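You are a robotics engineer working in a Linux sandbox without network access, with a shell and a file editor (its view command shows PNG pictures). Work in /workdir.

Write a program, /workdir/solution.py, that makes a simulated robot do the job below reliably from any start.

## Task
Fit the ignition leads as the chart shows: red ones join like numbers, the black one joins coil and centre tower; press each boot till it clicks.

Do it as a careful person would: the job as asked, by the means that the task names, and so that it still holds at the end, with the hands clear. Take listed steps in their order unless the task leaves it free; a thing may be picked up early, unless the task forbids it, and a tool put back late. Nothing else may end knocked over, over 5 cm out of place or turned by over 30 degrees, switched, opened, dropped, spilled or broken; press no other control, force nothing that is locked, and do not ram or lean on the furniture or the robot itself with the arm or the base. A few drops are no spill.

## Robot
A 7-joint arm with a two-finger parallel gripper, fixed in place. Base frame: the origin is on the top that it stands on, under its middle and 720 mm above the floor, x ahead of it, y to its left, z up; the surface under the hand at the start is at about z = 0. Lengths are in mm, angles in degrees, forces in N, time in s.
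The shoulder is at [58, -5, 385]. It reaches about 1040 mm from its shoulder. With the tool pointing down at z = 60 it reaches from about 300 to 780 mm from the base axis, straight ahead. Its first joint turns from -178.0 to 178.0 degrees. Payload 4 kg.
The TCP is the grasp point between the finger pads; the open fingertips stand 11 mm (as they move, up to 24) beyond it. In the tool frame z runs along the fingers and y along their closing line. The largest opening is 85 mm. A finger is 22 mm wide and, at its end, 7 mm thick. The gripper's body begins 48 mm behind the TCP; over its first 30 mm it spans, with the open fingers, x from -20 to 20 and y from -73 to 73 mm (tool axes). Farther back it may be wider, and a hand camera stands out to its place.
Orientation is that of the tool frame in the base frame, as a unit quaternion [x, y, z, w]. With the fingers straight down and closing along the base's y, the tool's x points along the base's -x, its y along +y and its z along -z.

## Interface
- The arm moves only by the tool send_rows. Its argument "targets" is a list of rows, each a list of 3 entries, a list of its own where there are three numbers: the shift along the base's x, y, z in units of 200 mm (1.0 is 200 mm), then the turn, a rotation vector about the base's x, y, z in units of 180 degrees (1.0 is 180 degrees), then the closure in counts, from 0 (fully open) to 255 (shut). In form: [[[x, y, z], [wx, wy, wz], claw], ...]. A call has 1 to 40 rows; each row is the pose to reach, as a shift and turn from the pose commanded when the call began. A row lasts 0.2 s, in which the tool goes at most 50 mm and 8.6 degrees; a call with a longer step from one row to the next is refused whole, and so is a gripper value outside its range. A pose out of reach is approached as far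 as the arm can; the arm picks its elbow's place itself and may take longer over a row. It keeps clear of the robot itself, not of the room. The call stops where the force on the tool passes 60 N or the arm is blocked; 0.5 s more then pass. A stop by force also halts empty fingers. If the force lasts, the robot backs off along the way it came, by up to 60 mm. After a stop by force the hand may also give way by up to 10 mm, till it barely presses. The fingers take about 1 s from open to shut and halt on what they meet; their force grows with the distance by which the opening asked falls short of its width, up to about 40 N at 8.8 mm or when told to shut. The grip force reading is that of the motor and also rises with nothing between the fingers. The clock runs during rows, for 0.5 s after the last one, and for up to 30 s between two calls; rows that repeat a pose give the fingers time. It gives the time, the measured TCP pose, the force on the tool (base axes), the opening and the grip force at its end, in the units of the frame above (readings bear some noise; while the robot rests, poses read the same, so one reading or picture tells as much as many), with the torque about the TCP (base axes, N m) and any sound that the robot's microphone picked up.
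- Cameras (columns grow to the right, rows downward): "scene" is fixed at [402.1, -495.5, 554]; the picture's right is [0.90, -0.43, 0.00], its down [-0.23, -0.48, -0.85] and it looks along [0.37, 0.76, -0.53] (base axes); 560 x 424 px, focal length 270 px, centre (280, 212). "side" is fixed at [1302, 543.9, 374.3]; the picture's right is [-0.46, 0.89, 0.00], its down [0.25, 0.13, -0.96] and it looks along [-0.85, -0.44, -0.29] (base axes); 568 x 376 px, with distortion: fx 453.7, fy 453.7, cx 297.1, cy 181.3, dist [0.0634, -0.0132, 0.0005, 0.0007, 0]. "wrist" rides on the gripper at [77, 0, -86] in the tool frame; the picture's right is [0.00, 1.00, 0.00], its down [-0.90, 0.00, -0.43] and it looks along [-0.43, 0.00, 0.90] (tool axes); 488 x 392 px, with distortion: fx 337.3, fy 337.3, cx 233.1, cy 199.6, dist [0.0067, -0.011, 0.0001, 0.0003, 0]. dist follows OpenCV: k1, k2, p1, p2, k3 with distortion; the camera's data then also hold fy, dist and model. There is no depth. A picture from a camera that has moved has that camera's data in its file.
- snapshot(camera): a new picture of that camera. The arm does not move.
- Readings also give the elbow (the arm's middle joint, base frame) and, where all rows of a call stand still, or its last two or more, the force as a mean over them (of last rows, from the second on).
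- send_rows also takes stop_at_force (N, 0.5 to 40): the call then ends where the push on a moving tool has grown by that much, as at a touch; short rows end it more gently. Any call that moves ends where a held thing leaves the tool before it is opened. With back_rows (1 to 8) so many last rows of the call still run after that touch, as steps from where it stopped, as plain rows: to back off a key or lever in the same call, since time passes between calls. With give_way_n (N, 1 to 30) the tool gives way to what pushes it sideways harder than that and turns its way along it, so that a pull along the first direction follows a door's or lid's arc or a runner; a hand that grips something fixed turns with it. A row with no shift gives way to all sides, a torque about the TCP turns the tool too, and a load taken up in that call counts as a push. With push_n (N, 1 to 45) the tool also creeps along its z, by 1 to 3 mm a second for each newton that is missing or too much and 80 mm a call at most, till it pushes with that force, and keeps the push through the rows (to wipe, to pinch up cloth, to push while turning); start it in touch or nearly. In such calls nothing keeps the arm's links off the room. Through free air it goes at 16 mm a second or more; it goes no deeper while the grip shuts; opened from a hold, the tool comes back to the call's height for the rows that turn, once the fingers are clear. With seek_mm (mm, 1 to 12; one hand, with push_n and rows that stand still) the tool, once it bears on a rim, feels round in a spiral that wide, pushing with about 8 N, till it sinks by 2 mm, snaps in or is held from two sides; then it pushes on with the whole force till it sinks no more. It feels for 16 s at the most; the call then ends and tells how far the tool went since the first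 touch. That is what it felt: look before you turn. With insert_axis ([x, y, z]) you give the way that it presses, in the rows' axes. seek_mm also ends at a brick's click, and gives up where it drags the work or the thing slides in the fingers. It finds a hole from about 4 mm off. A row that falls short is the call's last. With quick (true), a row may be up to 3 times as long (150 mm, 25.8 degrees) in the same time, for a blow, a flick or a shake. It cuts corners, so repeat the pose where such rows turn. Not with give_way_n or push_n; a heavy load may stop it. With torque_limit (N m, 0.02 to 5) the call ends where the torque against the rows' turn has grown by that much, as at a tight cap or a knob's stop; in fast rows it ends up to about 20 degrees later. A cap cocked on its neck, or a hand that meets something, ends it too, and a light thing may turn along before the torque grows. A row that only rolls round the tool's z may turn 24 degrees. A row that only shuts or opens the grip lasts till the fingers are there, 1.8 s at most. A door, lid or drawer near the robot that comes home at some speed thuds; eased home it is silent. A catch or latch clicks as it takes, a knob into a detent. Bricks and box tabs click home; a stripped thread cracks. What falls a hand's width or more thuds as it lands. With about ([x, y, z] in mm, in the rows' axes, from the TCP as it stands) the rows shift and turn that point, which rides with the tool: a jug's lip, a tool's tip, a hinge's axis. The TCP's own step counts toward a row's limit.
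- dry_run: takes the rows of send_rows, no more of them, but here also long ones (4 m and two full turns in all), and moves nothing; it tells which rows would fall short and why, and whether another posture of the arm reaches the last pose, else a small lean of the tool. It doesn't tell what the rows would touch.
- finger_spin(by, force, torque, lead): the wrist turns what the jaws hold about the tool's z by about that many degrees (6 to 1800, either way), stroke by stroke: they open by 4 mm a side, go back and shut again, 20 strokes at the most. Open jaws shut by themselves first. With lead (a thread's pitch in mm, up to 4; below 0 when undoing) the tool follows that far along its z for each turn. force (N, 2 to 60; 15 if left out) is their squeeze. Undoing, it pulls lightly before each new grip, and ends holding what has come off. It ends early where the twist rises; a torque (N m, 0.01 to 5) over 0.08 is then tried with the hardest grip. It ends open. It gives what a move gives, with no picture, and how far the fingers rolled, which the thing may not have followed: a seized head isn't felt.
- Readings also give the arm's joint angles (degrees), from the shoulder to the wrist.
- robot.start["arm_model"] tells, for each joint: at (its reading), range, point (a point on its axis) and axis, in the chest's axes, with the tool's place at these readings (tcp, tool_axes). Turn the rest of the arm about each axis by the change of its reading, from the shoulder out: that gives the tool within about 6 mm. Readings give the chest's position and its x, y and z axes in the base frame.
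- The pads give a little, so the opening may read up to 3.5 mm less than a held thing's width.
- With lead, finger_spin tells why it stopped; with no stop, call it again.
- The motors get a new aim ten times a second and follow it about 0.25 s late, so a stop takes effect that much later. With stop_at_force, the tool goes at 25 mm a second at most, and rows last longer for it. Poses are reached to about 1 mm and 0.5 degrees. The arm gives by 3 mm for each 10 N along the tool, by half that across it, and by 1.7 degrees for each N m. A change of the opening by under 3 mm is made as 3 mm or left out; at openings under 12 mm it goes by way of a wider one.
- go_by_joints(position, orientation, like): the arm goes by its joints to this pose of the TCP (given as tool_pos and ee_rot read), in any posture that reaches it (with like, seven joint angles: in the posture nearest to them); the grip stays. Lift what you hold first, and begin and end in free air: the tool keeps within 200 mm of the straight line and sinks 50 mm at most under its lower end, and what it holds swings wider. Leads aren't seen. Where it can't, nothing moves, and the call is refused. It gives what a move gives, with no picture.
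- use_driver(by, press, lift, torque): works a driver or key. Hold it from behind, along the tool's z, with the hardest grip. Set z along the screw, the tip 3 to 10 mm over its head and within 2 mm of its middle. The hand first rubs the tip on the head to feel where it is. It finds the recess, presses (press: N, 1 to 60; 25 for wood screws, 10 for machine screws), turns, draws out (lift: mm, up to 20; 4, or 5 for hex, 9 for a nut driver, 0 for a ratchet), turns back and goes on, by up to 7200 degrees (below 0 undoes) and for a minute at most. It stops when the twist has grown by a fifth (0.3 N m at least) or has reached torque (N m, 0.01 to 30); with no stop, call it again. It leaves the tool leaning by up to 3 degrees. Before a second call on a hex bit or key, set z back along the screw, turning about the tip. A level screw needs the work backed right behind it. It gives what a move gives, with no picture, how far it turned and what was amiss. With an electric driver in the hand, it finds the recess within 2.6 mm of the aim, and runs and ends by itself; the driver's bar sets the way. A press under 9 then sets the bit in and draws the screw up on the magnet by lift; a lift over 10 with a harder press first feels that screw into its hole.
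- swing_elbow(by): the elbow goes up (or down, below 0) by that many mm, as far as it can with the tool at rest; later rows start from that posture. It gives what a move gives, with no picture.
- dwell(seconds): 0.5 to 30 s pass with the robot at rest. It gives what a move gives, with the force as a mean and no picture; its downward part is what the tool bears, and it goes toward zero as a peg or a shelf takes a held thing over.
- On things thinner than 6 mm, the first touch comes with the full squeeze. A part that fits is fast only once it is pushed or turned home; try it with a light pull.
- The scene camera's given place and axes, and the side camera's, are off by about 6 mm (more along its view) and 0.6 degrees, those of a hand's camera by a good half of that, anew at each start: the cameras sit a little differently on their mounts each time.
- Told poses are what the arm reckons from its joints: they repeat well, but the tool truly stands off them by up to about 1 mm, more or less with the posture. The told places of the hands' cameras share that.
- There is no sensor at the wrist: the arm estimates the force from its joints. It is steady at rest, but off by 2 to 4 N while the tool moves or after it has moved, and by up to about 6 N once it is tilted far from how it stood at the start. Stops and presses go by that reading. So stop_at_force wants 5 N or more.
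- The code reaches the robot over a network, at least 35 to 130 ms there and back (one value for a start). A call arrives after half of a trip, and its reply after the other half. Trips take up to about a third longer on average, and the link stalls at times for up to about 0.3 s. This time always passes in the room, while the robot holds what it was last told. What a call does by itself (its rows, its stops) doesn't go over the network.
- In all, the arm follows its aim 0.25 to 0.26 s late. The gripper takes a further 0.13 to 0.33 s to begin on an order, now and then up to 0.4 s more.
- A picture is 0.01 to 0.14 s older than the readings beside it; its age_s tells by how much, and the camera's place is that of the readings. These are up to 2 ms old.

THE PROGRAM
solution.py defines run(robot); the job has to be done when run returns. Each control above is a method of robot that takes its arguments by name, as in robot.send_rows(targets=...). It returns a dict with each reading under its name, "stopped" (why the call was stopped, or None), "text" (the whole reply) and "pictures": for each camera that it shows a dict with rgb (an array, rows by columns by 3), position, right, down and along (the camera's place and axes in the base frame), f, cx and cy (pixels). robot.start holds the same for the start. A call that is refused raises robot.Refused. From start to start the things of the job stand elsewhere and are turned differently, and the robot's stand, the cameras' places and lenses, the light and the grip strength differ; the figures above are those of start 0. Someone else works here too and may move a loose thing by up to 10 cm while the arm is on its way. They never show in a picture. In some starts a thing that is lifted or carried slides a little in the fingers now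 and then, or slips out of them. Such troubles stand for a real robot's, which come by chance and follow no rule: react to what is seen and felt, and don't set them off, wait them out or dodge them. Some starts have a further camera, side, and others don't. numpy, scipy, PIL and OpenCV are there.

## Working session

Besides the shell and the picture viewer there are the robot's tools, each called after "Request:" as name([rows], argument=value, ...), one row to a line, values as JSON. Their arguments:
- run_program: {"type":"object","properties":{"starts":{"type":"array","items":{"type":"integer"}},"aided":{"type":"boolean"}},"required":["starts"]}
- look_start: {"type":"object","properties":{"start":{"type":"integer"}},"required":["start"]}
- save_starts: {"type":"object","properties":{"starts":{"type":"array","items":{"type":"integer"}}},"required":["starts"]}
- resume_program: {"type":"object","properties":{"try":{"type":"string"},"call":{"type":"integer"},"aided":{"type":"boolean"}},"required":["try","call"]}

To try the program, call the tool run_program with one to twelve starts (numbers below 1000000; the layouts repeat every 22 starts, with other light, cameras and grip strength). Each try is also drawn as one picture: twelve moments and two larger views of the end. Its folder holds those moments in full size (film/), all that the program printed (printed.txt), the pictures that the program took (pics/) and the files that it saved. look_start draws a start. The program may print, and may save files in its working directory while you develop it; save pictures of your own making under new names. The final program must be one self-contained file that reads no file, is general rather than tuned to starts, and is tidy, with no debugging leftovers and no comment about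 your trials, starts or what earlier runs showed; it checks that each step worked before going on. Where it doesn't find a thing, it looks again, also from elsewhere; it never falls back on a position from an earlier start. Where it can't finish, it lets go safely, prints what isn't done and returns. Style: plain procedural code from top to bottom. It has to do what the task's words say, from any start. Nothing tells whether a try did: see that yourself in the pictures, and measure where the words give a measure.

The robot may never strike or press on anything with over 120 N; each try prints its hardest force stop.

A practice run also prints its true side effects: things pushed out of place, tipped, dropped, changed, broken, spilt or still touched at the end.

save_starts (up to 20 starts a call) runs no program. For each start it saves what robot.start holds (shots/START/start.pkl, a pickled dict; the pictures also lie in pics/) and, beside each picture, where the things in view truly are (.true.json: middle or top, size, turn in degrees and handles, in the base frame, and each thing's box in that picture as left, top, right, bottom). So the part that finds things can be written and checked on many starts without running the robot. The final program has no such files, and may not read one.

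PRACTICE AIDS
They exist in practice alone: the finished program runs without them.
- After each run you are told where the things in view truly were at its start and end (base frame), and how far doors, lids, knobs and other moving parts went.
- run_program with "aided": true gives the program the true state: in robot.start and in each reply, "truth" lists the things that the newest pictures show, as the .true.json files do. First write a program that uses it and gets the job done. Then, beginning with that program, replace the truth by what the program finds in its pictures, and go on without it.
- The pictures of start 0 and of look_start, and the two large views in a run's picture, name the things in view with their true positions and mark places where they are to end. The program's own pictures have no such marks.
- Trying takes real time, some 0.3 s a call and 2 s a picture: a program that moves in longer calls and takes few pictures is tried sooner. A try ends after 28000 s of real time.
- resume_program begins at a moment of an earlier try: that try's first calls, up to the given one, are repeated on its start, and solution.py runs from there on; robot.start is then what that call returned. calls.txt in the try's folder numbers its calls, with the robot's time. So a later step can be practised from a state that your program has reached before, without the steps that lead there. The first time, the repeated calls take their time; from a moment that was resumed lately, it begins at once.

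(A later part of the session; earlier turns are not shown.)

```bash
cd /workdir; cat src/c_leads.py; cat dev/hook.py
```

```text
# ---------------------------------------------------------------- finding the leads

CABLE = {"red": 455, "black": 265}
BOOT_LENGTH = 50
SEATED = 19
BOOT_PROFILE = np.array([(2, 8.8), (8, 8.4), (15, 8.3), (22, 8.3), (29, 8.5), (34, 8.8), (39, 7.5), (44, 6.0), (49, 4.8),
                         (56, 4.0)])
EDGE_BIAS = {"red": 0.3, "black": 0.5}


def read_light(job, views):
    """The colour of the grey plug block, by which all pictures are balanced."""
    spots = to_base(job, grid((-304, -232, -160), np.arange(-20, 21, 5), [42]))
    job.grey = np.nanmedian(np.concatenate([sample(v, v.rgb.astype(np.float32), spots, np.nan) for v in views]), 0)


def outline(mask, unknown):
    """Signed distance in pixels to the edge of a mask, above 0 inside, from a mask of twice the size."""
    inside = cv2.distanceTransform(np.uint8(mask), cv2.DIST_L2, 5)
    outside = cv2.distanceTransform(np.uint8(~mask), cv2.DIST_L2, 5)
    signed = np.clip(np.where(mask, inside - 0.5, 0.5 - outside), -200, 200) / 2
    return [cv2.resize(np.float32(image), None, fx=0.5, fy=0.5, interpolation=cv2.INTER_AREA) for image in (signed, ~unknown)]


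def find_colours(job, view, open_fingers=True):
    """Give a view its maps of red and black: distance to the edge, whether it can tell, and the board's depth."""
    height, width = view.rgb.shape[:2]
    cols, rows = np.meshgrid(np.arange(width), np.arange(height))
    rays = np.stack([(cols - view.centre[0]) / view.focal[0], (rows - view.centre[1]) / view.focal[1], np.ones(cols.shape)], -1) @ view.axes.T
    depth = board_depth(job, view.eye, rays)
    on_cap = cv2.dilate(np.uint8(norm(to_board(job, view.eye + rays * depth[..., None])[..., :2]) < 50), np.ones((5, 5)))
    balanced = np.stack(channels(view, 0.5), -1) / np.float32(job.grey + 4)
    r, g, b, on_cap = [cv2.resize(image, None, fx=2, fy=2) for image in (*cv2.split(balanced), on_cap)]
    bright, dim = np.maximum(np.maximum(r, g), b), np.minimum(np.minimum(r, g), b)
    red = r / np.maximum(g, b) > 2.15 + 0.6 * on_cap
    black = (3 * bright - 2 * dim < 0.85) & ~red
    fingers = np.zeros(red.shape, np.uint8)
    for corners in FINGER_SHAPES if open_fingers else ():
        pixels = np.stack(project(view, job.at + corners @ job.at_r.T)[:2], 1)
        cv2.fillConvexPoly(fingers, cv2.convexHull(np.int32(2 * pixels)), 1)
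    fingers = fingers > 0
    under_red = cv2.dilate(np.uint8(red), np.ones((7, 7))) > 0
    view.maps = {"red": cv2.merge(outline(red & ~fingers, fingers) + [depth]),
                 "black": cv2.merge(outline(black & ~fingers, fingers | under_red & ~black) + [depth])}
    return view


FINGER_SHAPES = [np.concatenate([grid((-13, 13), (40 * side, 52 * side), [13]), grid((-20, 20), (38 * side, 76 * side), [-40])])
                 for side in (-1, 1)]


def measure(view, colour, points):
    """How deep inside that colour points appear (mm, below 0 outside), and whether the view can tell."""
    cols, rows, depth = project(view, points)
    signed, known, board = np.moveaxis(lookup(view.maps[colour], cols, rows), -1, 0)
    return (signed + EDGE_BIAS[colour]) * depth / view.focal[0], (known > 0.99) & (depth > 60) & (depth < board + 4)


def thickness(views, colour, points):
    """The radius of lead that all views allow round points; -99 where fewer than two can tell."""
    least, count = np.full(len(points), 99, np.float32), np.zeros(len(points), int)
    left = np.arange(len(points))
    for view in views:
        inside, known = measure(view, colour, points[left])
        least[left] = np.minimum(least[left], np.where(known, inside, 99))
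        count[left] += known
        left = left[least[left] > -8]
    return np.where(count >= 2, least, -99)


def carve(job, views, colour):
    """Points over the bench that lie in leads of a colour, with the thickness there."""
    points = to_base(job, grid(np.arange(-560, 440, 8), np.arange(-400, 200, 8), np.arange(-92, 380, 8)))
    points = points[thickness(views, colour, points) > -6]
    points = points[room_round(job, points, for_hand=False) > -4]
    points = (points[:, None] + grid(*[(-8 / 3, 0, 8 / 3)] * 3)).reshape(-1, 3)
    thick = thickness(views, colour, points)
    return points[thick > 0.5], thick[thick > 0.5]


def distance_to(p, boxes, cylinders):
    room = np.full(p.shape[:-1], 999, np.float32)
    x, y, z = np.float32(np.moveaxis(p, -1, 0))
    gaps = [[np.maximum(a - c, c - b) for a, b, c in zip(low, high, (x, y, z))] for low, high in boxes]
    gaps += [[np.hypot(x - x0, y - y0) - radius, np.maximum(z - high, low - z)] for x0, y0, radius, low, high in cylinders]
    for gap in gaps:
        room = np.minimum(room, np.sqrt(sum(np.maximum(g, 0) ** 2 for g in gap)) + np.minimum(np.max(gap, 0), 0))
    return room


def room_round(job, points, for_hand=True):
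    """Distance from points to the bench, the board and the robot's stand; for the hand also to
    the fitted boots and the space of the chart."""
    p = to_board(job, points)
    posts = [(u, v, 9, 0, z + 20) if for_hand and name in job.fitted else (u, v, 4.5, 0, z)
             for name, (u, v, z) in TERMINALS.items()]
    room = np.minimum(distance_to(p, BOXES, CYLINDERS + posts), distance_to(points, STAND_BOXES, STAND_CYLINDERS))
    if not for_hand:
        return np.minimum(room, np.maximum(p[..., 2], -240 - p[..., 1]))
    chart = np.maximum((75 + 0.5 * p[..., 2] - p[..., 1]) * 0.89, p[..., 2] - 275)
    return np.minimum(np.minimum(room, chart), np.maximum(p[..., 2], -310 - p[..., 1]))


def boot_score(views, colour, mouth, axis, blur, least_views=2):
    """How well the outlines of boots fit the views, 1 at best. The axis points out of the mouth."""
    total, count = 0, 0
    back, radius = BOOT_PROFILE[:, :1], BOOT_PROFILE[:, 1:]
    for view in views:
        ray = unit(mouth - 20 * axis - view.eye)
        side = unit(np.cross(axis, ray))
        ahead = np.cross(side, axis) * -np.sign((axis * ray).sum(-1, keepdims=True))
        spine = mouth[:, None] - back * axis[:, None]
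        rim = [mouth + 8.3 * (np.cos(a) * ahead + np.sin(a) * side) for a in (-0.8, -0.4, 0, 0.4, 0.8)]
        edge = np.concatenate([spine + radius * side[:, None], spine - radius * side[:, None], np.stack(rim, 1)], 1)
        inside, known = measure(view, colour, np.concatenate([edge, spine[:, 1::2]], 1))
        miss = np.concatenate([inside[:, :-5], np.minimum(inside[:, -5:] - 0.7 * radius[1::2, 0], 0)], 1) / blur
        fit = 1 - np.where(miss > 0, 1, 2.5) * miss ** 2 / (miss ** 2 + np.where(miss > 0, 1, 2.5))
        weight = known * np.r_[np.ones(20), np.full(5, 2), np.ones(5)]
        total, count = total + (weight * fit).sum(1), count + weight.sum(1)
    return total / np.maximum(count, 35 * least_views)


def climb(score, x, spread, rounds=12, tries=48):
    """Improve each row of x by random steps that get smaller. Gives the rows and their scores."""
    random = np.random.default_rng(0)
    for k in range(rounds):
        steps = random.normal(size=(tries, 1, x.shape[1])) * spread * 0.08 ** (k / rounds) * random.uniform(0.2, 1, (tries, 1, 1))
        steps[0] = 0
        scores = score((x + steps).reshape(-1, x.shape[1])).reshape(tries, -1)
        x = x + steps[scores.argmax(0), 0]
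    return x, scores.max(0)


def fit_boots(views, colour, mouths, axes, blur, spread=3.0):
    def score(x):
        axis = unit(x[:, 3:])
        return boot_score(views, colour, x[:, :3] + 20 * axis, axis, blur)

    x, scores = climb(score, np.c_[mouths - 20 * axes, axes], np.repeat((spread, spread / 18), 3), rounds=16)
    return x[:, :3] + 20 * unit(x[:, 3:]), unit(x[:, 3:]), scores


def best_apart(mouths, axes, scores, count):
    """Indices of the best boots that are not the same boot twice."""
    kept = []
    middles = mouths - 20 * axes
    for k in np.argsort(-scores)[:3000]:
        if all(norm(middles[k] - middles[j]) > (16 if axes[k] @ axes[j] > 0.7 else 0) for j in kept):
            kept.append(k)
            if len(kept) == count:
                break
    return kept


def find_boots(job, views, colour, points, thick):
    """Boots of a colour among carved points, best first."""
    order = np.argsort(-thick)[:np.count_nonzero(thick > 5.3)]
    seeds = points[order[np.sort(np.unique(points[order] // 7, axis=0, return_index=True)[1])[:1500]]]
    k = np.arange(240) + 0.5
    ways = np.stack([np.cos(2.39996 * k), np.sin(2.39996 * k), 0 * k], 1) * np.sqrt(1 - (k / 120 - 1) ** 2)[:, None] + np.outer(k / 120 - 1, UP)
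    axes, mouths = np.tile(ways, (len(seeds), 1)), (seeds[:, None] + 17 * ways).reshape(-1, 3)
    for back, least in ((46, -1.5), (5, 1.5), (30, 2.5)):
        keep = thickness(views, colour, mouths - back * axes) > least
        mouths, axes = mouths[keep], axes[keep]
    if not len(mouths):
        return []
    keep = best_apart(mouths, axes, boot_score(views, colour, mouths, axes, 3.0), 40 if colour == "red" else 16)
    mouths, axes, _ = fit_boots(views, colour, mouths[keep], axes[keep], 2.5, 5.0)
    mouths, axes, scores = fit_boots(views, colour, mouths, axes, 1.5, 2.0)
    boots = []
    for k in np.argsort(-scores):
        middle = mouths[k] - 18 * axes[k]
        if scores[k] > 0.4 and all(norm(middle - b.mouth + 18 * b.axis) > 14 for b in boots):
            boots.append(SimpleNamespace(colour=colour, mouth=mouths[k], axis=axes[k], score=scores[k], on=None))
            rest_on_bench(boots[-1])
    return boots


def rest_on_bench(boot):
    """Correct a boot that seems to be sunk a little into the bench."""
    ends = np.array([boot.mouth, boot.mouth - 34 * boot.axis])
    sunk = 8.5 * norm(boot.axis[:2]) - ends[:, 2]
    if 0 < sunk.max() < 7:
        ends[:, 2] += sunk if abs(boot.axis[2]) < 0.1 else sunk.max()
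        boot.mouth, boot.axis = ends[0], unit(ends[0] - ends[1])


def trace(views, boot, ends):
    """Follow the cable from a boot for its known length. Gives a cost and a path to each of the
    ends, and last those of the best way to anywhere."""
    steps = round(CABLE[boot.colour] / 10)
    bends = np.array([(0, 0)] + [(size * np.cos(a), size * np.sin(a)) for size, n in ((0.1, 6), (0.22, 10), (0.4, 12))
                                 for a in np.arange(n) * 2 * np.pi / n + size])
    paths, ways, costs = (boot.mouth - BOOT_LENGTH * boot.axis)[None, None], -boot.axis[None], np.zeros(1)
    found = [(np.inf, None)] * len(ends)
    for step in range(1, steps + 3):
        first, second = across(ways)
        ways = unit(ways[:, None] + bends[:, :1] * first[:, None] + bends[:, 1:] * second[:, None])
        points = paths[:, -1:] + 10 * ways
        seen = 0
        costs = costs[:, None] + 14 * norm(bends) ** 2
        for view in views:
            inside, known = measure(view, boot.colour, points)
            costs = costs + np.where(known, np.minimum(np.maximum(3.2 - inside, 0) ** 2 / 8, 3), 0.12)
            seen = seen + known
        costs, points, ways = (costs + 0.5 * (seen < 2)).ravel(), points.reshape(-1, 3), ways.reshape(-1, 3)
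        order = np.argsort(costs)[:4000]
        cells = np.c_[points[order] // 4, ways[order] // 0.25] @ 211.0 ** np.arange(6)
        keep = order[np.sort(np.unique(cells, return_index=True)[1])[:300]]
        paths, ways, costs = np.concatenate([paths[keep // len(bends)], points[keep, None]], 1), ways[keep], costs[keep]
        for k, end in enumerate(ends if step >= steps - 3 else ()):
            total = costs + (norm(paths[:, -1] - end.mouth + BOOT_LENGTH * end.axis) / 5) ** 2 + 10 * (1 - ways @ end.axis)
            if total.min() < found[k][0]:
                found[k] = (total.min(), paths[total.argmin()])
    return found + [(costs[0], paths[0])]


def boot_on(job, name):
    """The boot as it stands when pressed home on a terminal."""
    mouth = to_base(job, TERMINALS[name]) - SEATED * UP
    return SimpleNamespace(colour="black" if name in ("coil", "centre tower") else "red", mouth=mouth, axis=-UP, score=0.8, on=name)


def find_leads(job, views, colour, boots, anchors):
    """Pair boots by their cables; anchors are fitted boots whose other end is still loose."""
    ends = anchors + boots
    traces = [trace(views, end, ends) for end in ends]
    links = sorted((min(traces[i][j][0], traces[j][i][0]) + 0.1 * min(max(traces[i][j][0], traces[j][i][0]), 300)
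                    + 100 * (1.8 - ends[i].score - ends[j].score), i, j) for j in range(len(ends)) for i in range(j))
    expected = (4 if colour == "red" else 1) - (sum(boot_on(job, name).colour == colour for name in job.fitted) - len(anchors)) // 2
    leads, free = [], set(range(len(ends)))
    for cost, i, j in links:
        if cost < 300 and i in free and j in free and len(leads) < expected:
            free -= {i, j}
            path = traces[i][j][1] if traces[i][j][0] < traces[j][i][0] else traces[j][i][1][::-1]
            leads.append(SimpleNamespace(colour=colour, ends=[ends[i], ends[j]], cable=path, cost=cost))
    for i in sorted(free):
        if len(leads) < expected and (ends[i].on or ends[i].score > 0.6 and traces[i][-1][0] < 200):
            leads.append(SimpleNamespace(colour=colour, ends=[ends[i]], cable=traces[i][-1][1], cost=traces[i][-1][0]))
    return leads


def read_scene(job, views, anchors):
    """The leads that are not yet fitted at both ends, and the points of all leads that stand high."""
    leads, high = [], [np.full((1, 3), 9999.0)]
    for colour in CABLE:
        points, thick = carve(job, views, colour)
        high.append(points[(points[:, 2] > 40) & (thick > 1.5)][::2])
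        standing = np.array([boot_on(job, name).mouth + 20 * UP for name in TERMINALS if name in job.fitted] + [(0, 0, 9999)])
        boots = [boot for boot in find_boots(job, views, colour, points, thick)
                 if norm(standing - boot.mouth + 20 * boot.axis).min() > 25]
        leads += find_leads(job, views, colour, boots[:14], [anchor for anchor in anchors if anchor.colour == colour])
    return SimpleNamespace(views=views, leads=leads, high=np.concatenate(high))


# ---- development logging
import pickle as _pk, time as _t
np.set_printoptions(suppress=True, precision=1, linewidth=200)
_LOG = []
_F = open("dev.txt", "w")
def _say(*a): print(*a, file=_F, flush=True)
def _r(x): return np.round(np.asarray(x, float), 1)
_TRUTH = [None]
def _true_boots(job):
    return [t for t in (_TRUTH[0] or []) if "boot" in t["name"]]
def _near(job, c):
    T = _true_boots(job)
    if not T: return None
    return min(T, key=lambda t: norm(np.array(t["centre"]) - c))
def snap(job):
    o = job.robot.snapshot(camera="wrist"); p = o["pictures"]["wrist"]; _TRUTH[0] = o.get("truth")
    _LOG.append(dict(p, P=job.at, R=job.at_r, truth=o.get("truth"), t=job.reply["time_s"], opening=job.opening))
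    return as_view(p)
def _wrap(name, after):
    f = globals()[name]
    def g(*a, **k):
        t = _t.process_time(); n = len(_LOG); out = f(*a, **k)
        job = a[0]
        try: msg = after(out, *a)
        except Exception as e: msg = "log error %r" % e
        if msg is not None: _say("%6.1f %s [pic %d, cpu %.1f] %s" % (job.reply["time_s"], name, len(_LOG) - 1, _t.process_time() - t, msg))
        return out
    globals()[name] = g
_nr = note_reply
def note_reply(job, reply):
    ok = _nr(job, reply)
    if not ok or job.heard or "heard" in reply["text"]:
        _say("%6.1f   !" % reply["time_s"], reply["stopped"], [l[:200] for l in reply["text"].split("\n") if "reach" in l or "heard" in l], _r(job.force), _r(job.joints))
    return ok
def _scene(out, job, views, anchors):
    _STATES.append(dict(kind="scene", pic=len(_LOG), n=len(views), anchors=[a.on for a in anchors], fitted=set(job.fitted), leads=out.leads, high=out.high, joints=job.joints, p=job.p, r=job.r))
    return "high %d" % len(out.high) + "".join("\n        %s %.0f " % (l.colour, l.cost) + " | ".join("%s %.2f %s z%.2f" % (e.on or "", e.score, to_board(job, e.mouth).round(), e.axis[2]) for e in l.ends) for l in out.leads)
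_STATES = []
_wrap("read_scene", _scene)
_wrap("calibrate", lambda o, job, v: "%s %s %.2f %s %s" % (o, job.origin, job.yaw, job.mount_error, _r(job.dbg)))
_wrap("plan_fit", lambda o, job, *a: o and "%s mouth %s slant %d depth %.1f open %d head %d long %d cost %.1f %s" % (o.name, to_board(job, o.grasp.boot.mouth).round(), o.grasp.slant, o.grasp.depth, o.grasp.opening, o.heading, o.long_way, o.cost, _r(o.parts)))
def _close(o, job, scene, plan):
    b = plan.grasp.boot; c = b.mouth - 25 * b.axis; t = _near(job, c)
    return "%s views %d score %.2f moved %s" % (o, *job.dbg[:3]) + (" err %s tilt %.0f true %d" % (_r(c - t["centre"]), np.degrees(np.arccos(abs(b.axis[2]))), t["tilt"]) if t else "")
_wrap("look_closely", _close)
_wrap("take", lambda o, job, g: "%s w %.1f miss %s held %s %.1f" % (o, job.reply["width"], _r((job.at - g.p) @ g.r), _r(getattr(job, "mouth", 0)), getattr(job, "slant", 0)))
def _held(o, job, colour):
    t = _near(job, job.at); a = np.radians(job.slant); c = job.mouth - 25 * np.array([np.cos(a), 0, np.sin(a)])
    _STATES.append(dict(kind="held", pic=len(_LOG) - 1, mouth=job.mouth, slant=job.slant, colour=colour))
    return "%s w %.1f" % (np.round(o, 2).tolist(), job.reply["width"]) + (" true-model centre %s tilt %d" % (_r((np.array(t["centre"]) - job.at) @ job.at_r - c), t["tilt"]) if t else "")
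_wrap("see_held", _held)
_wrap("press", lambda o, job, s: "%s " % o + " ".join("%.1f:%d,%d,%d%s" % (d, *f, "*" * h) for d, f, h in job.dbg))
_wrap("go_home", lambda o, job: "%s" % job.joints.round())
_wrap("put_back", lambda o, *a: "")
_JOB = []
_fb = find_board
def find_board(job):
    _JOB.append(job); return _fb(job)
_run = run
def run(robot):
    try: _run(robot)
    finally:
        job = _JOB[0]
        import os
        keep = {k: v for k, v in vars(job).items() if k not in ("robot", "reply", "urge")}
        _pk.dump(_LOG, open("log.pkl", "wb")); _pk.dump((keep, _STATES), open("states.pkl", "wb"))
        print("fitted", len(job.fitted), "time", job.reply["time_s"])
```

```bash
cd /workdir; cat src/b_board.py; for s in 1 4; do echo == $s; grep -v press runs/013_start$s/dev.txt | cut -c1-230; done
```

```text
def plate_patch(job, view, image, u, v, half, step):
    """A square of the plate round a board point, as seen from straight above."""
    offsets = np.arange(-half, half + step / 2, step)
    points = (grid(offsets, offsets, [0]) + (u, v, PLATE_TOP)).reshape(len(offsets), -1, 3)
    return sample(view, image, to_base(job, points), np.nan)


def spot_labels(job, view, reach):
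    """The white number labels that a view shows within reach of their places: (index, column, row)."""
    white = view.rgb.min(2).astype(np.float32)
    step, found = 0.5, []
    for k, (u, v, half) in enumerate(LABELS):
        if hidden(job, view, to_base(job, grid([u - half, u + half], [v - half, v + half], [PLATE_TOP]))).any():
            continue
        patch = plate_patch(job, view, white, u, v, half + 3 + reach, step)
        if np.isnan(patch).any():
            continue
        a, b = np.meshgrid(*[np.arange(-half - 3, half + 3.1, step)] * 2)
        beyond = np.maximum(np.abs(a), np.abs(b)) - half
        edge = np.float32(-np.sign(beyond) * (np.abs(beyond) < 2.6))
        sides = [cv2.matchTemplate(patch, edge * (side > 0) * (np.abs(along) < half - 1) / (10 * half / step), cv2.TM_CCORR)
                 for side, along in ((a, b), (-a, b), (b, a), (-b, a))]
        score = cv2.resize(sum(sides) + 2 * np.min(sides, 0), None, fx=5, fy=5, interpolation=cv2.INTER_CUBIC)
        i, j = np.unravel_index(score.argmax(), score.shape)
        if min(side[i // 5, j // 5] for side in sides) > 0.22 * patch.max():
            seen = (u + (i - 2) * step / 5 - reach, v + (j - 2) * step / 5 - reach, PLATE_TOP)
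            found.append((k, *project(view, to_base(job, seen))[:2]))
    return found


def calibrate(job, raw_views):
    """Fit the board's place and the hand camera's mounting to the labels. False if they don't fit."""
    places = np.array([(u, v, PLATE_TOP) for u, v, _ in LABELS])

    def misses(x, spots):
        place_board(job, *x[:3])
        errors = [np.stack(project(remounted(view, x[3:]), to_base(job, places[seen[:, 0].astype(int)]), float)[:2], 1) - seen[:, 1:]
                  for view, seen in zip(raw_views, spots) if len(seen)]
        return np.concatenate([np.concatenate(errors).ravel(), x[3:] / (15, 15, 15, 25, 25, 25)])

    x = np.r_[job.origin[:2], job.yaw, np.zeros(6)]
    for reach in (18, 8, 3):
        spots = [np.array(spot_labels(job, remounted(view, x[3:]), reach), float) for view in raw_views]
        if sum(map(len, spots)) < 8:
            return False
        x = least_squares(misses, x, args=(spots,), loss="cauchy", f_scale=reach / 6).x
        errors = np.abs(misses(x, spots)[:-6])
    job.mount_error = x[3:]
    job.dbg = (len(errors) // 2, np.median(errors), errors.max())
    return np.median(errors) < 0.6 and len(errors) >= 32
== 1
  11.4 go_home [pic -1, cpu 0.0] [-22.  27.  -0.  68.   0.  85.  67.]
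  28.1 calibrate [pic 6, cpu 0.5] True [ 333.6 -272.6    0. ] 134.94 [ 1.7  4.4  1.8  2.7  0.5 -1.4] [40.   0.1  0.6]
  33.4 go_home [pic 6, cpu 0.0] [-22.  28.   0.  68.  -0.  85.  67.]
  42.2 read_scene [pic 10, cpu 2.3] high 586
        red 79  0.88 [ 283. -193.    8.] z-0.23 |  0.79 [-269. -182.    8.] z0.00
        red 86  0.84 [ 220. -256.    8.] z-0.10 |  0.76 [-333. -255.    8.] z0.00
        red 89  0.84 [ 154. -150.    8.] z0.00 |  0.80 [-399. -142.    8.] z0.00
        red 90  0.84 [ 129. -212.    8.] z0.00 |  0.76 [-424. -218.    8.] z0.00
        black 26  0.91 [ 237. -100.    8.] z0.00 |  0.86 [-126. -101.    8.] z0.00
  42.2 plan_fit [pic 10, cpu 0.8] plug 4 mouth [-333. -255.    8.] slant 35 depth 6.5 open 30 head 90 long 0 cost 4.2 [ 1.5  2.7  0.   0.4  1.1 51. ]
  53.4 look_closely [pic 13, cpu 0.3] True views 3 score 0.91 moved [ 0.4  0.2 -1.9] err [-1.9  0.8  0.5] tilt 90 true 90
  60.0 take [pic 13, cpu 0.0] True w 16.8 miss [ 0.3 -0.5 -0.4] held [12.7  0.  31.9] 34.7
  60.0 see_held [pic 14, cpu 0.1] [7.66, 39.41, 41.02, 0.8, 0.49] w 16.8 true-model centre [ 1.1 -0.3  1.6] tilt 90
  68.3 see_held [pic 15, cpu 0.1] [13.5, 30.74, 12.34, 0.62, 0.16] w 16.8 true-model centre [ 1.8 -0.2  0.6] tilt 1
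  78.2   ! None ['heard: snap'] [ 1.4 -0.2 12.1] [ 8.7 80.7 53.7 75.  -4.3 63.9 68.1]
  90.0 go_home [pic 15, cpu 0.0] [-22.  28.  -0.  68.   0.  85.  66.]
  98.9 read_scene [pic 19, cpu 2.6] high 482
        red 76  0.87 [ 284. -194.    8.] z-0.13 |  0.80 [-269. -182.    8.] z0.00
        red 90  0.82 [ 129. -212.    8.] z0.00 |  0.77 [-425. -218.    8.] z0.00
        red 91  0.81 [ 154. -151.    8.] z0.00 |  0.80 [-399. -142.    8.] z0.00
        red 98 plug 4 0.80 [-124.    0.   75.] z-1.00 |  0.86 [ 175. -232.    7.] z-0.61
        black 29  0.90 [ 237. -100.    8.] z0.00 |  0.88 [-126. -101.    8.] z0.00
  98.9 plan_fit [pic 19, cpu 0.3] tower 4 mouth [ 175. -232.    7.] slant 45 depth 6.5 open 30 head 50 long 0 cost 14.2 [ 0.2  4.6  9.   0.6  0.  29.9]
 108.3 look_closely [pic 22, cpu 0.3] True views 3 score 0.88 moved [1.6 0.4 1.1] err [-1.1 -0.4  0.4] tilt 54 true 54
 115.1 take [pic 22, cpu 0.0] True w 17.9 miss [-0.6  0.1  0.1] held [ 9.7 -0.  33.9] 45.1
 115.1 see_held [pic 23, cpu 0.1] [3.25, 45.84, 48.95, 0.6, 0.54] w 17.9 true-model centre [0.4 0.  0.5] tilt 54
 121.3 see_held [pic 24, cpu 0.1] [6.86, 38.84, 44.89, 0.73, 0.59] w 17.9 true-model centre [-0.5  0.4  0.8] tilt 1
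 130.9   ! None ['heard: snap'] [ 0.5 -1.7 14.8] [  2.8  73.9  59.8  87.2 -24.3  77.4  63.3]
 142.9 go_home [pic 24, cpu 0.0] [-22.  28.   0.  68.  -0.  85.  67.]
 151.6 read_scene [pic 28, cpu 2.0] high 483
        red 77  0.88 [ 283. -193.    8.] z-0.17 |  0.79 [-269. -182.    8.] z0.00
        red 89  0.83 [ 154. -151.    8.] z0.00 |  0.81 [-399. -142.    8.] z0.00
        red 89  0.82 [ 129. -212.    8.] z0.00 |  0.77 [-424. -218.    8.] z0.00
        black 37  0.85 [ 237. -100.    8.] z0.00 |  0.85 [-126. -101.    8.] z0.00
 151.6 plan_fit [pic 28, cpu 0.7] plug 3 mouth [-399. -142.    8.] slant 35 depth 6.5 open 30 head 90 long 0 cost 1.6 [ 1.5  1.5  0.   0.   0.1 49.8]
 162.7 look_closely [pic 31, cpu 0.3] True views 3 score 0.92 moved [ 0.9  0.6 -1.3] err [-1.6  1.1  0.5] tilt 90 true 90
 169.5 take [pic 31, cpu 0.0] True w 16.3 miss [ 0.4 -0.4 -0.2] held [12.3  0.  31.8] 35.0
 169.5 see_held [pic 32, cpu 0.1] [9.16, 37.77, 37.79, 0.87, 0.51] w 16.3 true-model centre [ 1.2 -0.   1.5] tilt 90
 177.9 see_held [pic 33, cpu 0.1] [5.26, 49.27, 35.46, 0.6, 0.09] w 16.8 true-model centre [1.6 0.4 1.1] tilt 1
 188.9   ! None ['heard: snap'] [ 0.4  0.6 15.4] [  1.7  87.   61.3  56.5 -11.8  73.7  74.4]
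 201.2 go_home [pic 33, cpu 0.0] [-22.  28.   0.  68.   0.  85.  67.]
 209.8 read_scene [pic 37, cpu 2.0] high 789
        red 69 plug 3 0.80 [-196.    0.   75.] z-1.00 |  0.88 [ 143. -169.    7.] z-0.64
        red 80  0.89 [ 283. -193.    8.] z-0.21 |  0.77 [-269. -182.    8.] z0.00
        red 91  0.84 [ 129. -212.    8.] z0.00 |  0.77 [-425. -218.    8.] z-0.11
        black 27  0.90 [ 237. -100.    8.] z0.00 |  0.87 [-126. -100.    8.] z0.00
 209.8 plan_fit [pic 37, cpu 0.3] tower 3 mouth [ 143. -169.    7.] slant 45 depth 6.5 open 30 head 50 long 0 cost 7.0 [ 0.2  4.5  0.9  0.   1.7 30.1]
 218.5 look_closely [pic 40, cpu 0.3] True views 3 score 0.90 moved [ 0.5  0.1 -0.7] err [-1.3 -0.3  0.4] tilt 51 true 52
 224.9 take [pic 40, cpu 0.0] True w 17.9 miss [0.4 0.6 0.1] held [ 8.8 -0.  33.7] 45.0
 224.9 see_held [pic 41, cpu 0.1] [1.08, 48.51, 48.16, 0.69, 0.54] w 17.9 true-model centre [ 0.4 -0.2  0.5] tilt 52
 231.4 see_held [pic 42, cpu 0.1] [-0.33, 50.54, 47.8, 0.64, 0.54] w 16.8 true-model centre [0.8 0.1 0.1] tilt 2
 241.1   ! None ['heard: snap'] [-1.3 -0.5 12.8] [ -1.9  76.6  60.5  76.  -24.7  83.6  62.3]
 253.3 go_home [pic 42, cpu 0.0] [-22.  28.   0.  68.  -0.  85.  67.]
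 262.2 read_scene [pic 46, cpu 1.7] high 715
        red 78  0.89 [ 283. -193.    8.] z-0.14 |  0.78 [-269. -182.    8.] z0.00
        red 91  0.84 [ 129. -212.    8.] z0.00 |  0.75 [-424. -218.    8.] z0.00
        black 30  0.90 [ 236. -101.    8.] z0.00 |  0.86 [-126. -101.    8.] z0.00
 262.2 plan_fit [pic 46, cpu 0.6] centre tower mouth [ 236. -101.    8.] slant 35 depth 4.0 open 23 head 110 long 0 cost 23.5 [19.6 19.8  2.2  1.2  0.  13.8]
 272.4 look_closely [pic 49, cpu 0.3] True views 3 score 0.91 moved [ 1.3  0.2 -0.6] err [-0.3  0.1  0.5] tilt 90 true 90
 277.7   ! stopped in row 4: the force on the tool changed by as much as was asked; the commanded pose now lies on the row's line, as far along as the tool got [] [-0.5 -0.1  2.3] [ -6.7  63.5  10.6 109.8 -12.6  49.7 153.8]
 277.7 take [pic 49, cpu 0.0] False w 23.2 miss [ 1.7  0.4 -2.8] held [ 8.8 -0.  33.7] 45.0
 280.9 put_back [pic 49, cpu 0.0] 
 288.0 go_home [pic 49, cpu 0.0] [-22.  28.   0.  67.   0.  85.  67.]
 296.7 read_scene [pic 53, cpu 1.9] high 829
        red 78  0.87 [ 283. -193.    8.] z-0.15 |  0.80 [-269. -182.    8.] z0.00
        red 94  0.83 [ 129. -212.    8.] z0.00 |  0.76 [-425. -218.    8.] z-0.12
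        black 34  0.87 [ 237. -100.    8.] z0.00 |  0.86 [-126. -100.    8.] z0.00
 296.7 plan_fit [pic 53, cpu 0.6] centre tower mouth [-126. -100.    8.] slant 35 depth 4.0 open 23 head 110 long 0 cost 32.5 [19.9 26.3  6.2  0.   0.  27.6]
 307.1 look_closely [pic 56, cpu 0.3] True views 3 score 0.88 moved [ 1.9  0.5 -1.1] err [-2.3  0.1  0.5] tilt 90 true 90
 312.3 take [pic 56, cpu 0.0] False w 23.2 miss [ 1.4 -0.4 -2.7] held [ 8.8 -0.  33.7] 45.0
 315.7 put_back [pic 56, cpu 0.0] 
 323.5 go_home [pic 56, cpu 0.0] [-22.  28.  -0.  68.   0.  85.  67.]
 332.2 read_scene [pic 60, cpu 1.8] high 880
        red 73  0.89 [ 284. -193.    8.] z-0.12 |  0.80 [-269. -182.    8.] z0.00
        red 90  0.84 [ 129. -212.    8.] z0.00 |  0.77 [-424. -218.    8.] z0.00
        black 23  0.92 [ 237. -100.    8.] z0.00 |  0.88 [-126. -101.    8.] z0.00
 332.2 plan_fit [pic 60, cpu 0.6] centre tower mouth [ 237. -100.    8.] slant 35 depth 4.0 open 23 head 110 long 0 cost 36.2 [19.6 31.8  2.6  1.5  0.  13.7]
 342.3 look_closely [pic 63, cpu 0.3] True views 3 score 0.96 moved [ 1.8  0.5 -0.1] err [-0.1  0.4  0.5] tilt 90 true 90
 347.7   ! stopped in row 4: the force on the tool changed by as much as was asked; the commanded pose now lies on the row's line, as far along as the tool got [] [ 0.1 -1.2  4.3] [ -6.6  63.7  10.7 109.4 -12.9  50.4 154.1]
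 347.7 take [pic 63, cpu 0.0] False w 23.7 miss [ 1.8  0.5 -2.7] held [ 8.8 -0.  33.7] 45.0
 350.7 put_back [pic 63, cpu 0.0] 
 357.8 go_home [pic 63, cpu 0.0] [-22.  28.   0.  67.  -0.  85.  67.]
 366.6 read_scene [pic 67, cpu 1.7] high 719
        red 78  0.88 [ 284. -194.    8.] z-0.21 |  0.79 [-269. -182.    8.] z0.00
        red 89  0.82 [ 129. -212.    8.] z0.00 |  0.77 [-424. -218.    8.] z0.00
        black 33  0.87 [ 237. -101.    8.] z0.00 |  0.87 [-126. -101.    8.] z0.00
 366.6 plan_fit [pic 67, cpu 0.6] centre tower mouth [-126. -101.    8.] slant 35 depth 4.0 open 23 head 110 long 0 cost 47.3 [19.7 38.2  9.1  0.   0.  27.3]
 376.8 look_closely [pic 70, cpu 0.3] True views 3 score 0.89 moved [ 1.4  0.2 -1.2] err [-2.3  0.2  0.5] tilt 90 true 90
 383.7 take [pic 70, cpu 0.0] True w 17.9 miss [ 1.9 -0.4 -1.2] held [ 8.2  0.  35.3] 35.2
 383.7 see_held [pic 71, cpu 0.1] [9.23, 32.04, 36.73, 0.65, 0.38] w 17.9 true-model centre [1.5 0.1 0.5] tilt 90
 391.9 see_held [pic 72, cpu 0.1] [16.83, 25.08, 27.64, 0.51, 0.21] w 17.9 true-model centre [ 2.3 -0.1  0. ] tilt 1
 400.1   ! None ['heard: snap'] [ 0.6 -2.  12.7] [ 33.   71.4  54.2 117.3  -0.2  30.   68.9]
 412.2 go_home [pic 72, cpu 0.0] [-22.  28.   0.  67.   0.  85.  67.]
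 420.9 read_scene [pic 76, cpu 1.5] high 1148
        red 87  0.86 [ 284. -194.    8.] z-0.25 |  0.78 [-269. -182.    8.] z0.00
        red 94  0.84 [ 129. -212.    8.] z0.00 |  0.74 [-424. -218.    8.] z0.00
        black 26 centre tower 0.80 [  0.   0. 102.] z-1.00
 429.1 read_scene [pic 79, cpu 2.7] high 2360
        red 124  0.87 [ 284. -193.    8.] z-0.11 |  0.77 [-269. -182.    8.] z0.00
        red 138  0.83 [ 129. -212.    8.] z0.00 |  0.76 [-424. -218.    8.] z-0.12
        black 118 centre tower 0.80 [  0.   0. 102.] z-1.00 |  0.57 [120. -11. 103.] z0.05
 429.1 plan_fit [pic 79, cpu 0.3] coil mouth [120. -11. 103.] slant 45 depth 4.0 open 23 head 20 long 0 cost 1114.2 [676.6 701.9  96.7 157.9  92.8 -16.2]
 440.9   ! None ['out of reach, approached as far as the arm can: row 10 (row 10: joint 1, 4 at its end (1 is at the shoulder); short by 39.0 mm and 8.0 degrees)'] [ 0.8 -0.8 -0.4] [-174.4   -6.9  -52.4  144.8  -45.2   70.5  131.3
 440.9 look_closely [pic 79, cpu 0.0] log error TypeError('%d format: a real number is required, not tuple')
 452.4 go_home [pic 79, cpu 0.0] [-23.  28.  -2.  68.   1.  85.  66.]
== 4
  10.1 go_home [pic -1, cpu 0.0] [-18.  32.  -1.  60.   0.  88.  63.]
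  25.6 calibrate [pic 6, cpu 0.5] True [ 370.5 -237.8    0. ] 135.02 [ 1.2  0.8 -0.9 -4.6  4.1  1.5] [41.   0.1  1.4]
  30.0 go_home [pic 6, cpu 0.0] [-16.  31.   1.  62.  -0.  87.  62.]
  38.4 read_scene [pic 10, cpu 2.3] high 779
        red 49  0.87 [ 223. -210.    8.] z0.00 |  0.85 [-321. -218.    8.] z0.00
        red 50  0.85 [ 239. -249.    8.] z0.00 |  0.83 [-314. -264.    8.] z0.00
        red 57  0.88 [-441.  -99.    8.] z0.00 |  0.86 [ 112. -135.    8.] z0.00
        red 68  0.83 [-513. -128.    8.] z-0.12 |  0.76 [  25. -245.    8.] z0.00
        black 18  0.91 [-104.  -90.    8.] z0.00 |  0.88 [ 257. -118.    8.] z0.00
  38.4 plan_fit [pic 10, cpu 0.8] plug 4 mouth [-314. -264.    8.] slant 35 depth 6.5 open 30 head 90 long 0 cost 1.8 [ 1.5  1.8  0.   0.   0.  50.4]
  49.2 look_closely [pic 13, cpu 0.3] True views 3 score 0.93 moved [ 0.1 -0.3 -0.7] err [-0.1  0.4  0.5] tilt 90 true 90
  55.7 take [pic 13, cpu 0.0] True w 16.8 miss [ 0.5 -0.2 -1.1] held [12.4  0.  32.6] 35.0
  55.7 see_held [pic 14, cpu 0.1] [9.48, 42.81, 34.93, 0.65, 0.31] w 16.8 true-model centre [-0.2  0.5  0.7] tilt 90
  63.9 see_held [pic 15, cpu 0.1] [2.41, 47.83, 46.92, 0.59, 0.22] w 16.8 true-model centre [0.3 0.7 0.7] tilt 1
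  74.5   ! None ['heard: snap'] [-0.7 -1.  12.6] [10.7 82.  53.6 68.2 -6.  71.2 66.4]
  85.8 go_home [pic 15, cpu 0.0] [-17.  31.   0.  62.  -0.  87.  62.]
  94.6 read_scene [pic 19, cpu 2.6] high 871
        red 50  0.87 [-321. -218.    8.] z-0.11 |  0.79 [ 222. -209.    8.] z0.00
        red 54  0.89 [-440.  -99.    8.] z0.00 |  0.81 [ 112. -135.    8.] z0.00
        red 65 plug 4 0.80 [-124.    0.   75.] z-1.00 |  0.80 [ 179. -223.    7.] z-0.60
        red 80  0.85 [-514. -126.    8.] z0.00 |  0.84 [  28. -232.    8.] z0.00
        black 12  0.91 [-105.  -90.    8.] z0.00 |  0.89 [ 257. -118.    8.] z0.00
  94.6 plan_fit [pic 19, cpu 0.3] tower 4 mouth [ 179. -223.    7.] slant 45 depth 6.5 open 30 head 50 long 0 cost 9.1 [ 0.5  4.9  0.   3.   1.2 43.2]
 104.4 look_closely [pic 22, cpu 0.3] True views 3 score 0.85 moved [ 0.3  0.9 -0.5] err [ 0.4 -0.2  0.1] tilt 52 true 53
 111.0 take [pic 22, cpu 0.0] True w 17.9 miss [-0.6  0.4 -0.3] held [ 9.6 -0.  34.1] 45.2
 111.0 see_held [pic 23, cpu 0.1] [12.14, 30.06, 15.8, 0.7, 0.39] w 17.9 true-model centre [-0.4  0.9  0.7] tilt 55
 116.8 see_held [pic 24, cpu 0.1] [10.4, 36.37, 20.48, 0.66, 0.25] w 17.9 true-model centre [-0.3  0.5  0.3] tilt 4
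 126.0   ! None ['heard: snap'] [-2.3 -0.1 11.4] [  5.5  72.9  56.4  83.6 -23.3  81.2  56.5]
 137.7 go_home [pic 24, cpu 0.0] [-17.  31.   0.  62.  -0.  87.  62.]
 145.9 read_scene [pic 28, cpu 2.3] high 1152
        red 40  0.88 [ 223. -210.    8.] z0.00 |  0.88 [-321. -218.    8.] z-0.11
        red 47  0.89 [-440.  -99.    8.] z0.00 |  0.88 [ 111. -135.    8.] z0.00
        red 79  0.86 [  28. -232.    8.] z0.00 |  0.85 [-513. -126.    8.] z0.00
        black 6  0.93 [ 257. -118.    8.] z0.00 |  0.93 [-104.  -90.    8.] z0.00
 145.9 plan_fit [pic 28, cpu 0.6] plug 3 mouth [-440.  -99.    8.] slant 55 depth 6.5 open 30 head 100 long 0 cost 1.8 [ 1.5  1.8  0.   0.   0.  48.3]
 157.0 look_closely [pic 31, cpu 0.3] True views 3 score 0.93 moved [ 0.7 -0.4 -1.7] err [ 0.  -0.4  0.5] tilt 90 true 90
 163.5 take [pic 31, cpu 0.0] True w 16.8 miss [0.2 0.2 0.1] held [ 5.4 -0.  35.4] 54.9
 163.5 see_held [pic 32, cpu 0.1] [2.44, 40.75, 53.31, 0.64, 0.53] w 16.8 true-model centre [-0.5  0.9 -0. ] tilt 90
 172.3 see_held [pic 33, cpu 0.1] [1.87, 41.13, 52.46, 0.82, 0.58] w 16.8 true-model centre [-0.6  0.3  0.5] tilt 1
 182.9   ! None ['heard: snap'] [-1.4 -1.8 10.6] [-1.  69.  42.8 72.  -5.7 54.8 81.3]
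 193.7 go_home [pic 33, cpu 0.0] [-17.  31.  -0.  62.   0.  87.  62.]
 202.7 read_scene [pic 37, cpu 2.2] high 1014
        red 48  0.87 [ 222. -210.    8.] z0.00 |  0.85 [-321. -218.    8.] z-0.11
        red 60 plug 3 0.80 [-196.   -0.   75.] z-1.00 |  0.88 [ 143. -169.    7.] z-0.65
        red 84  0.86 [-514. -126.    8.] z-0.10 |  0.83 [  28. -232.    8.] z0.00
        black 17  0.91 [-105.  -90.    8.] z0.00 |  0.87 [ 257. -118.    8.] z0.00
 202.7 plan_fit [pic 37, cpu 0.4] tower 3 mouth [ 143. -169.    7.] slant 45 depth 6.5 open 30 head 50 long 0 cost 16.0 [ 0.2  4.7  0.   2.3  9.  36.1]
 212.3 look_closely [pic 40, cpu 0.3] True views 3 score 0.92 moved [-0.6  0.9 -0.4] err [-0.3  0.5 -0.2] tilt 49 true 51
 218.7 take [pic 40, cpu 0.0] True w 17.3 miss [ 0.1 -0.5  0.2] held [ 8.9  0.  33.7] 45.3
 218.7 see_held [pic 41, cpu 0.1] [6.74, 39.01, 41.84, 0.8, 0.69] w 17.3 true-model centre [-0.5  0.7 -0.2] tilt 51
 225.6 see_held [pic 42, cpu 0.1] [8.89, 36.33, 38.22, 0.86, 0.71] w 16.8 true-model centre [ 0.5  0.4 -0.8] tilt 2
 234.9   ! None ['heard: snap'] [-1.9 -0.6 11.5] [  0.9  75.9  57.9  72.6 -24.4  87.4  56.7]
 246.2 go_home [pic 42, cpu 0.0] [-17.  31.   0.  62.  -0.  87.  62.]
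 254.9 read_scene [pic 46, cpu 1.9] high 1323
        red 47  0.87 [-321. -218.    8.] z-0.12 |  0.86 [ 223. -209.    8.] z0.00
        red 82  0.86 [-513. -126.    8.] z0.00 |  0.85 [  28. -232.    8.] z0.00
        black 21  0.89 [ 257. -118.    8.] z0.00 |  0.88 [-104.  -90.    8.] z0.00
 254.9 plan_fit [pic 46, cpu 0.5] centre tower mouth [-104.  -90.    8.] slant 35 depth 4.0 open 30 head 70 long 0 cost 7.0 [ 4.6  6.   0.2  0.   0.8 24.3]
 265.7 look_closely [pic 49, cpu 0.3] True views 3 score 0.91 moved [ 0.5 -0.  -1.2] err [-0.9 -0.1  0.5] tilt 90 true 90
 271.9 take [pic 49, cpu 0.0] True w 17.6 miss [-0.   0.4 -0.8] held [10.5 -0.  33.9] 35.1
 271.9 see_held [pic 50, cpu 0.1] [17.8, 21.51, 23.35, 0.62, 0.36] w 17.6 true-model centre [0.1 0.2 1. ] tilt 90
 279.5 see_held [pic 51, cpu 0.1] [15.98, 25.02, 22.19, 0.58, 0.37] w 17.6 true-model centre [ 0.4 -0.1  0.5] tilt 2
 288.6   ! None ['heard: snap'] [-1.1 -1.8 12.4] [10.8 73.5 45.6 78.4 -5.  79.9 51.5]
 299.7 go_home [pic 51, cpu 0.0] [-17.  31.   0.  62.  -0.  87.  62.]
 308.4 read_scene [pic 55, cpu 1.8] high 1711
        red 45  0.88 [-321. -218.    8.] z-0.11 |  0.87 [ 222. -210.    8.] z0.00
        red 84  0.85 [-514. -126.    8.] z0.00 |  0.84 [  28. -232.    8.] z0.00
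        black 245 centre tower 0.80 [  0.   0. 102.] z-1.00 |  0.52 [125. -18. 153.] z0.77
 308.4 plan_fit [pic 55, cpu 0.3] coil mouth [125. -18. 153.] slant 35 depth 6.5 open 30 head 50 long 0 cost 335.7 [ 29.6  38.2  86.5 171.4   2.2  -8.5]
 319.2 look_closely [pic 56, cpu 0.2] False views 5 score 0.03 moved [  1.4   0.4 -13.6] err [93.1  4.5 42.7] tilt 40 true 36
 326.1 go_home [pic 56, cpu 0.0] [-14.  31.   6.  62.  -3.  87.  64.]
 334.8 read_scene [pic 60, cpu 1.7] high 1651
        red 46  0.87 [ 223. -210.    8.] z0.00 |  0.87 [-321. -218.    8.] z-0.11
        red 87  0.85 [  28. -232.    8.] z0.00 |  0.82 [-514. -126.    8.] z-0.10
        black 29 centre tower 0.80 [  0.   0. 102.] z-1.00
 342.8 read_scene [pic 63, cpu 2.8] high 1855
        red 68  0.88 [ 223. -209.    8.] z0.00 |  0.87 [-321. -218.    8.] z-0.11
        red 107  0.87 [  29. -232.    8.] z0.00 |  0.84 [-513. -125.    8.] z0.00
        black 167 centre tower 0.80 [  0.   0. 102.] z-1.00 |  0.65 [125. -18.  96.] z-0.01
 342.8 plan_fit [pic 63, cpu 0.4] coil mouth [125. -18.  96.] slant 55 depth 4.0 open 30 head 0 long 0 cost 1453.2 [573.2 599.9 374.5 332.7  68.  -19.3]
 348.1   ! None ['out of reach, approached as far as the arm can: row 7 (row 7: joint 4 at its end (1 is at the shoulder); short by 24.0 mm and 3.0 degrees)'] [ 1.7 -0.9 -1.9] [ -3.5 -30.5  52.1 145.  -17.8  32.5  81.9]
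 348.1 look_closely [pic 63, cpu 0.0] False views 5 score 0.03 moved [  1.4   0.4 -13.6] err [83.4 -0.3  5.4] tilt 90 true 36
 354.0 go_home [pic 63, cpu 0.0] [-16.  31.   2.  61.  -1.  88.  63.]
 362.3 read_scene [pic 67, cpu 1.8] high 1678
        red 42  0.89 [ 223. -210.    8.] z0.00 |  0.88 [-321. -218.    8.] z-0.11
        red 77  0.88 [-513. -126.    8.] z0.00 |  0.86 [  29. -232.    8.] z0.00
        black 28 centre tower 0.80 [  0.   0. 102.] z-1.00
 370.4 read_scene [pic 70, cpu 2.5] high 1855
        red 63  0.90 [ 223. -209.    8.] z0.00 |  0.89 [-321. -218.    8.] z-0.12
        red 99  0.88 [  29. -232.    8.] z0.00 |  0.87 [-513. -126.    8.] z0.00
        black 171 centre tower 0.80 [  0.   0. 102.] z-1.00 |  0.61 [121. -15.  97.] z-0.10
 370.4 plan_fit [pic 70, cpu 0.3] coil mouth [121. -15.  97.] slant 45 depth 4.0 open 23 head 20 long 0 cost 1342.7 [646.  680.4 313.  156.8  93.7 -23.8]
 380.2   ! None ['out of reach, approached as far as the arm can: row 9 (row 9: joint 4 at its end (1 is at the shoulder); short by 31.0 mm and 5.0 degrees)'] [ 1.5 -0.3 -2.4] [-142.8  -12.8  -35.9  145.   -46.    67.7  125.2]
 380.2 look_closely [pic 70, cpu 0.0] False views 5 score 0.03 moved [  1.4   0.4 -13.6] err [84.4 -1.2  8.2] tilt 84 true 36
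 391.4 go_home [pic 70, cpu 0.0] [-18.  31.  -1.  61.   1.  88.  61.]
 399.6 read_scene [pic 74, cpu 1.6] high 1712
        red 48  0.88 [ 223. -210.    8.] z0.00 |  0.86 [-321. -218.    8.] z-0.14
        red 85  0.85 [  28. -233.    8.] z0.00 |  0.84 [-514. -126.    8.] z-0.13
        black 29 centre tower 0.80 [  0.   0. 102.] z-1.00
 407.4 read_scene [pic 77, cpu 2.7] high 1918
        red 67  0.89 [ 223. -210.    8.] z0.00 |  0.87 [-321. -218.    8.] z-0.13
        red 106  0.86 [  28. -232.    8.] z0.00 |  0.85 [-513. -126.    8.] z-0.10
        black 192 centre tower 0.80 [  0.   0. 102.] z-1.00 |  0.63 [119. -11.  99.] z-0.00
 407.4 plan_fit [pic 77, cpu 0.3] coil mouth [119. -11.  99.] slant 35 depth 4.0 open 30 head 120 long 0 cost 1106.2 [486.5 524.4 312.2 137.1  11.5 -28. ]
 415.1   ! None ['out of reach, approached as far as the arm can: row 10 (row 10: joint 4 at its end (1 is at the shoulder); short by 41.0 mm and 8.0 degrees)'] [-0.2 -1.4 -2.9] [-24.9  -5.3 -62.9 145.1  41.4  52.7 -87.3]
 415.1 look_closely [pic 77, cpu 0.0] False views 5 score 0.03 moved [  1.4   0.4 -13.6] err [86.4  2.   7.7] tilt 90 true 36
 421.5 go_home [pic 77, cpu 0.0] [-17.  31.  -0.  62.   0.  87.  62.]
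```

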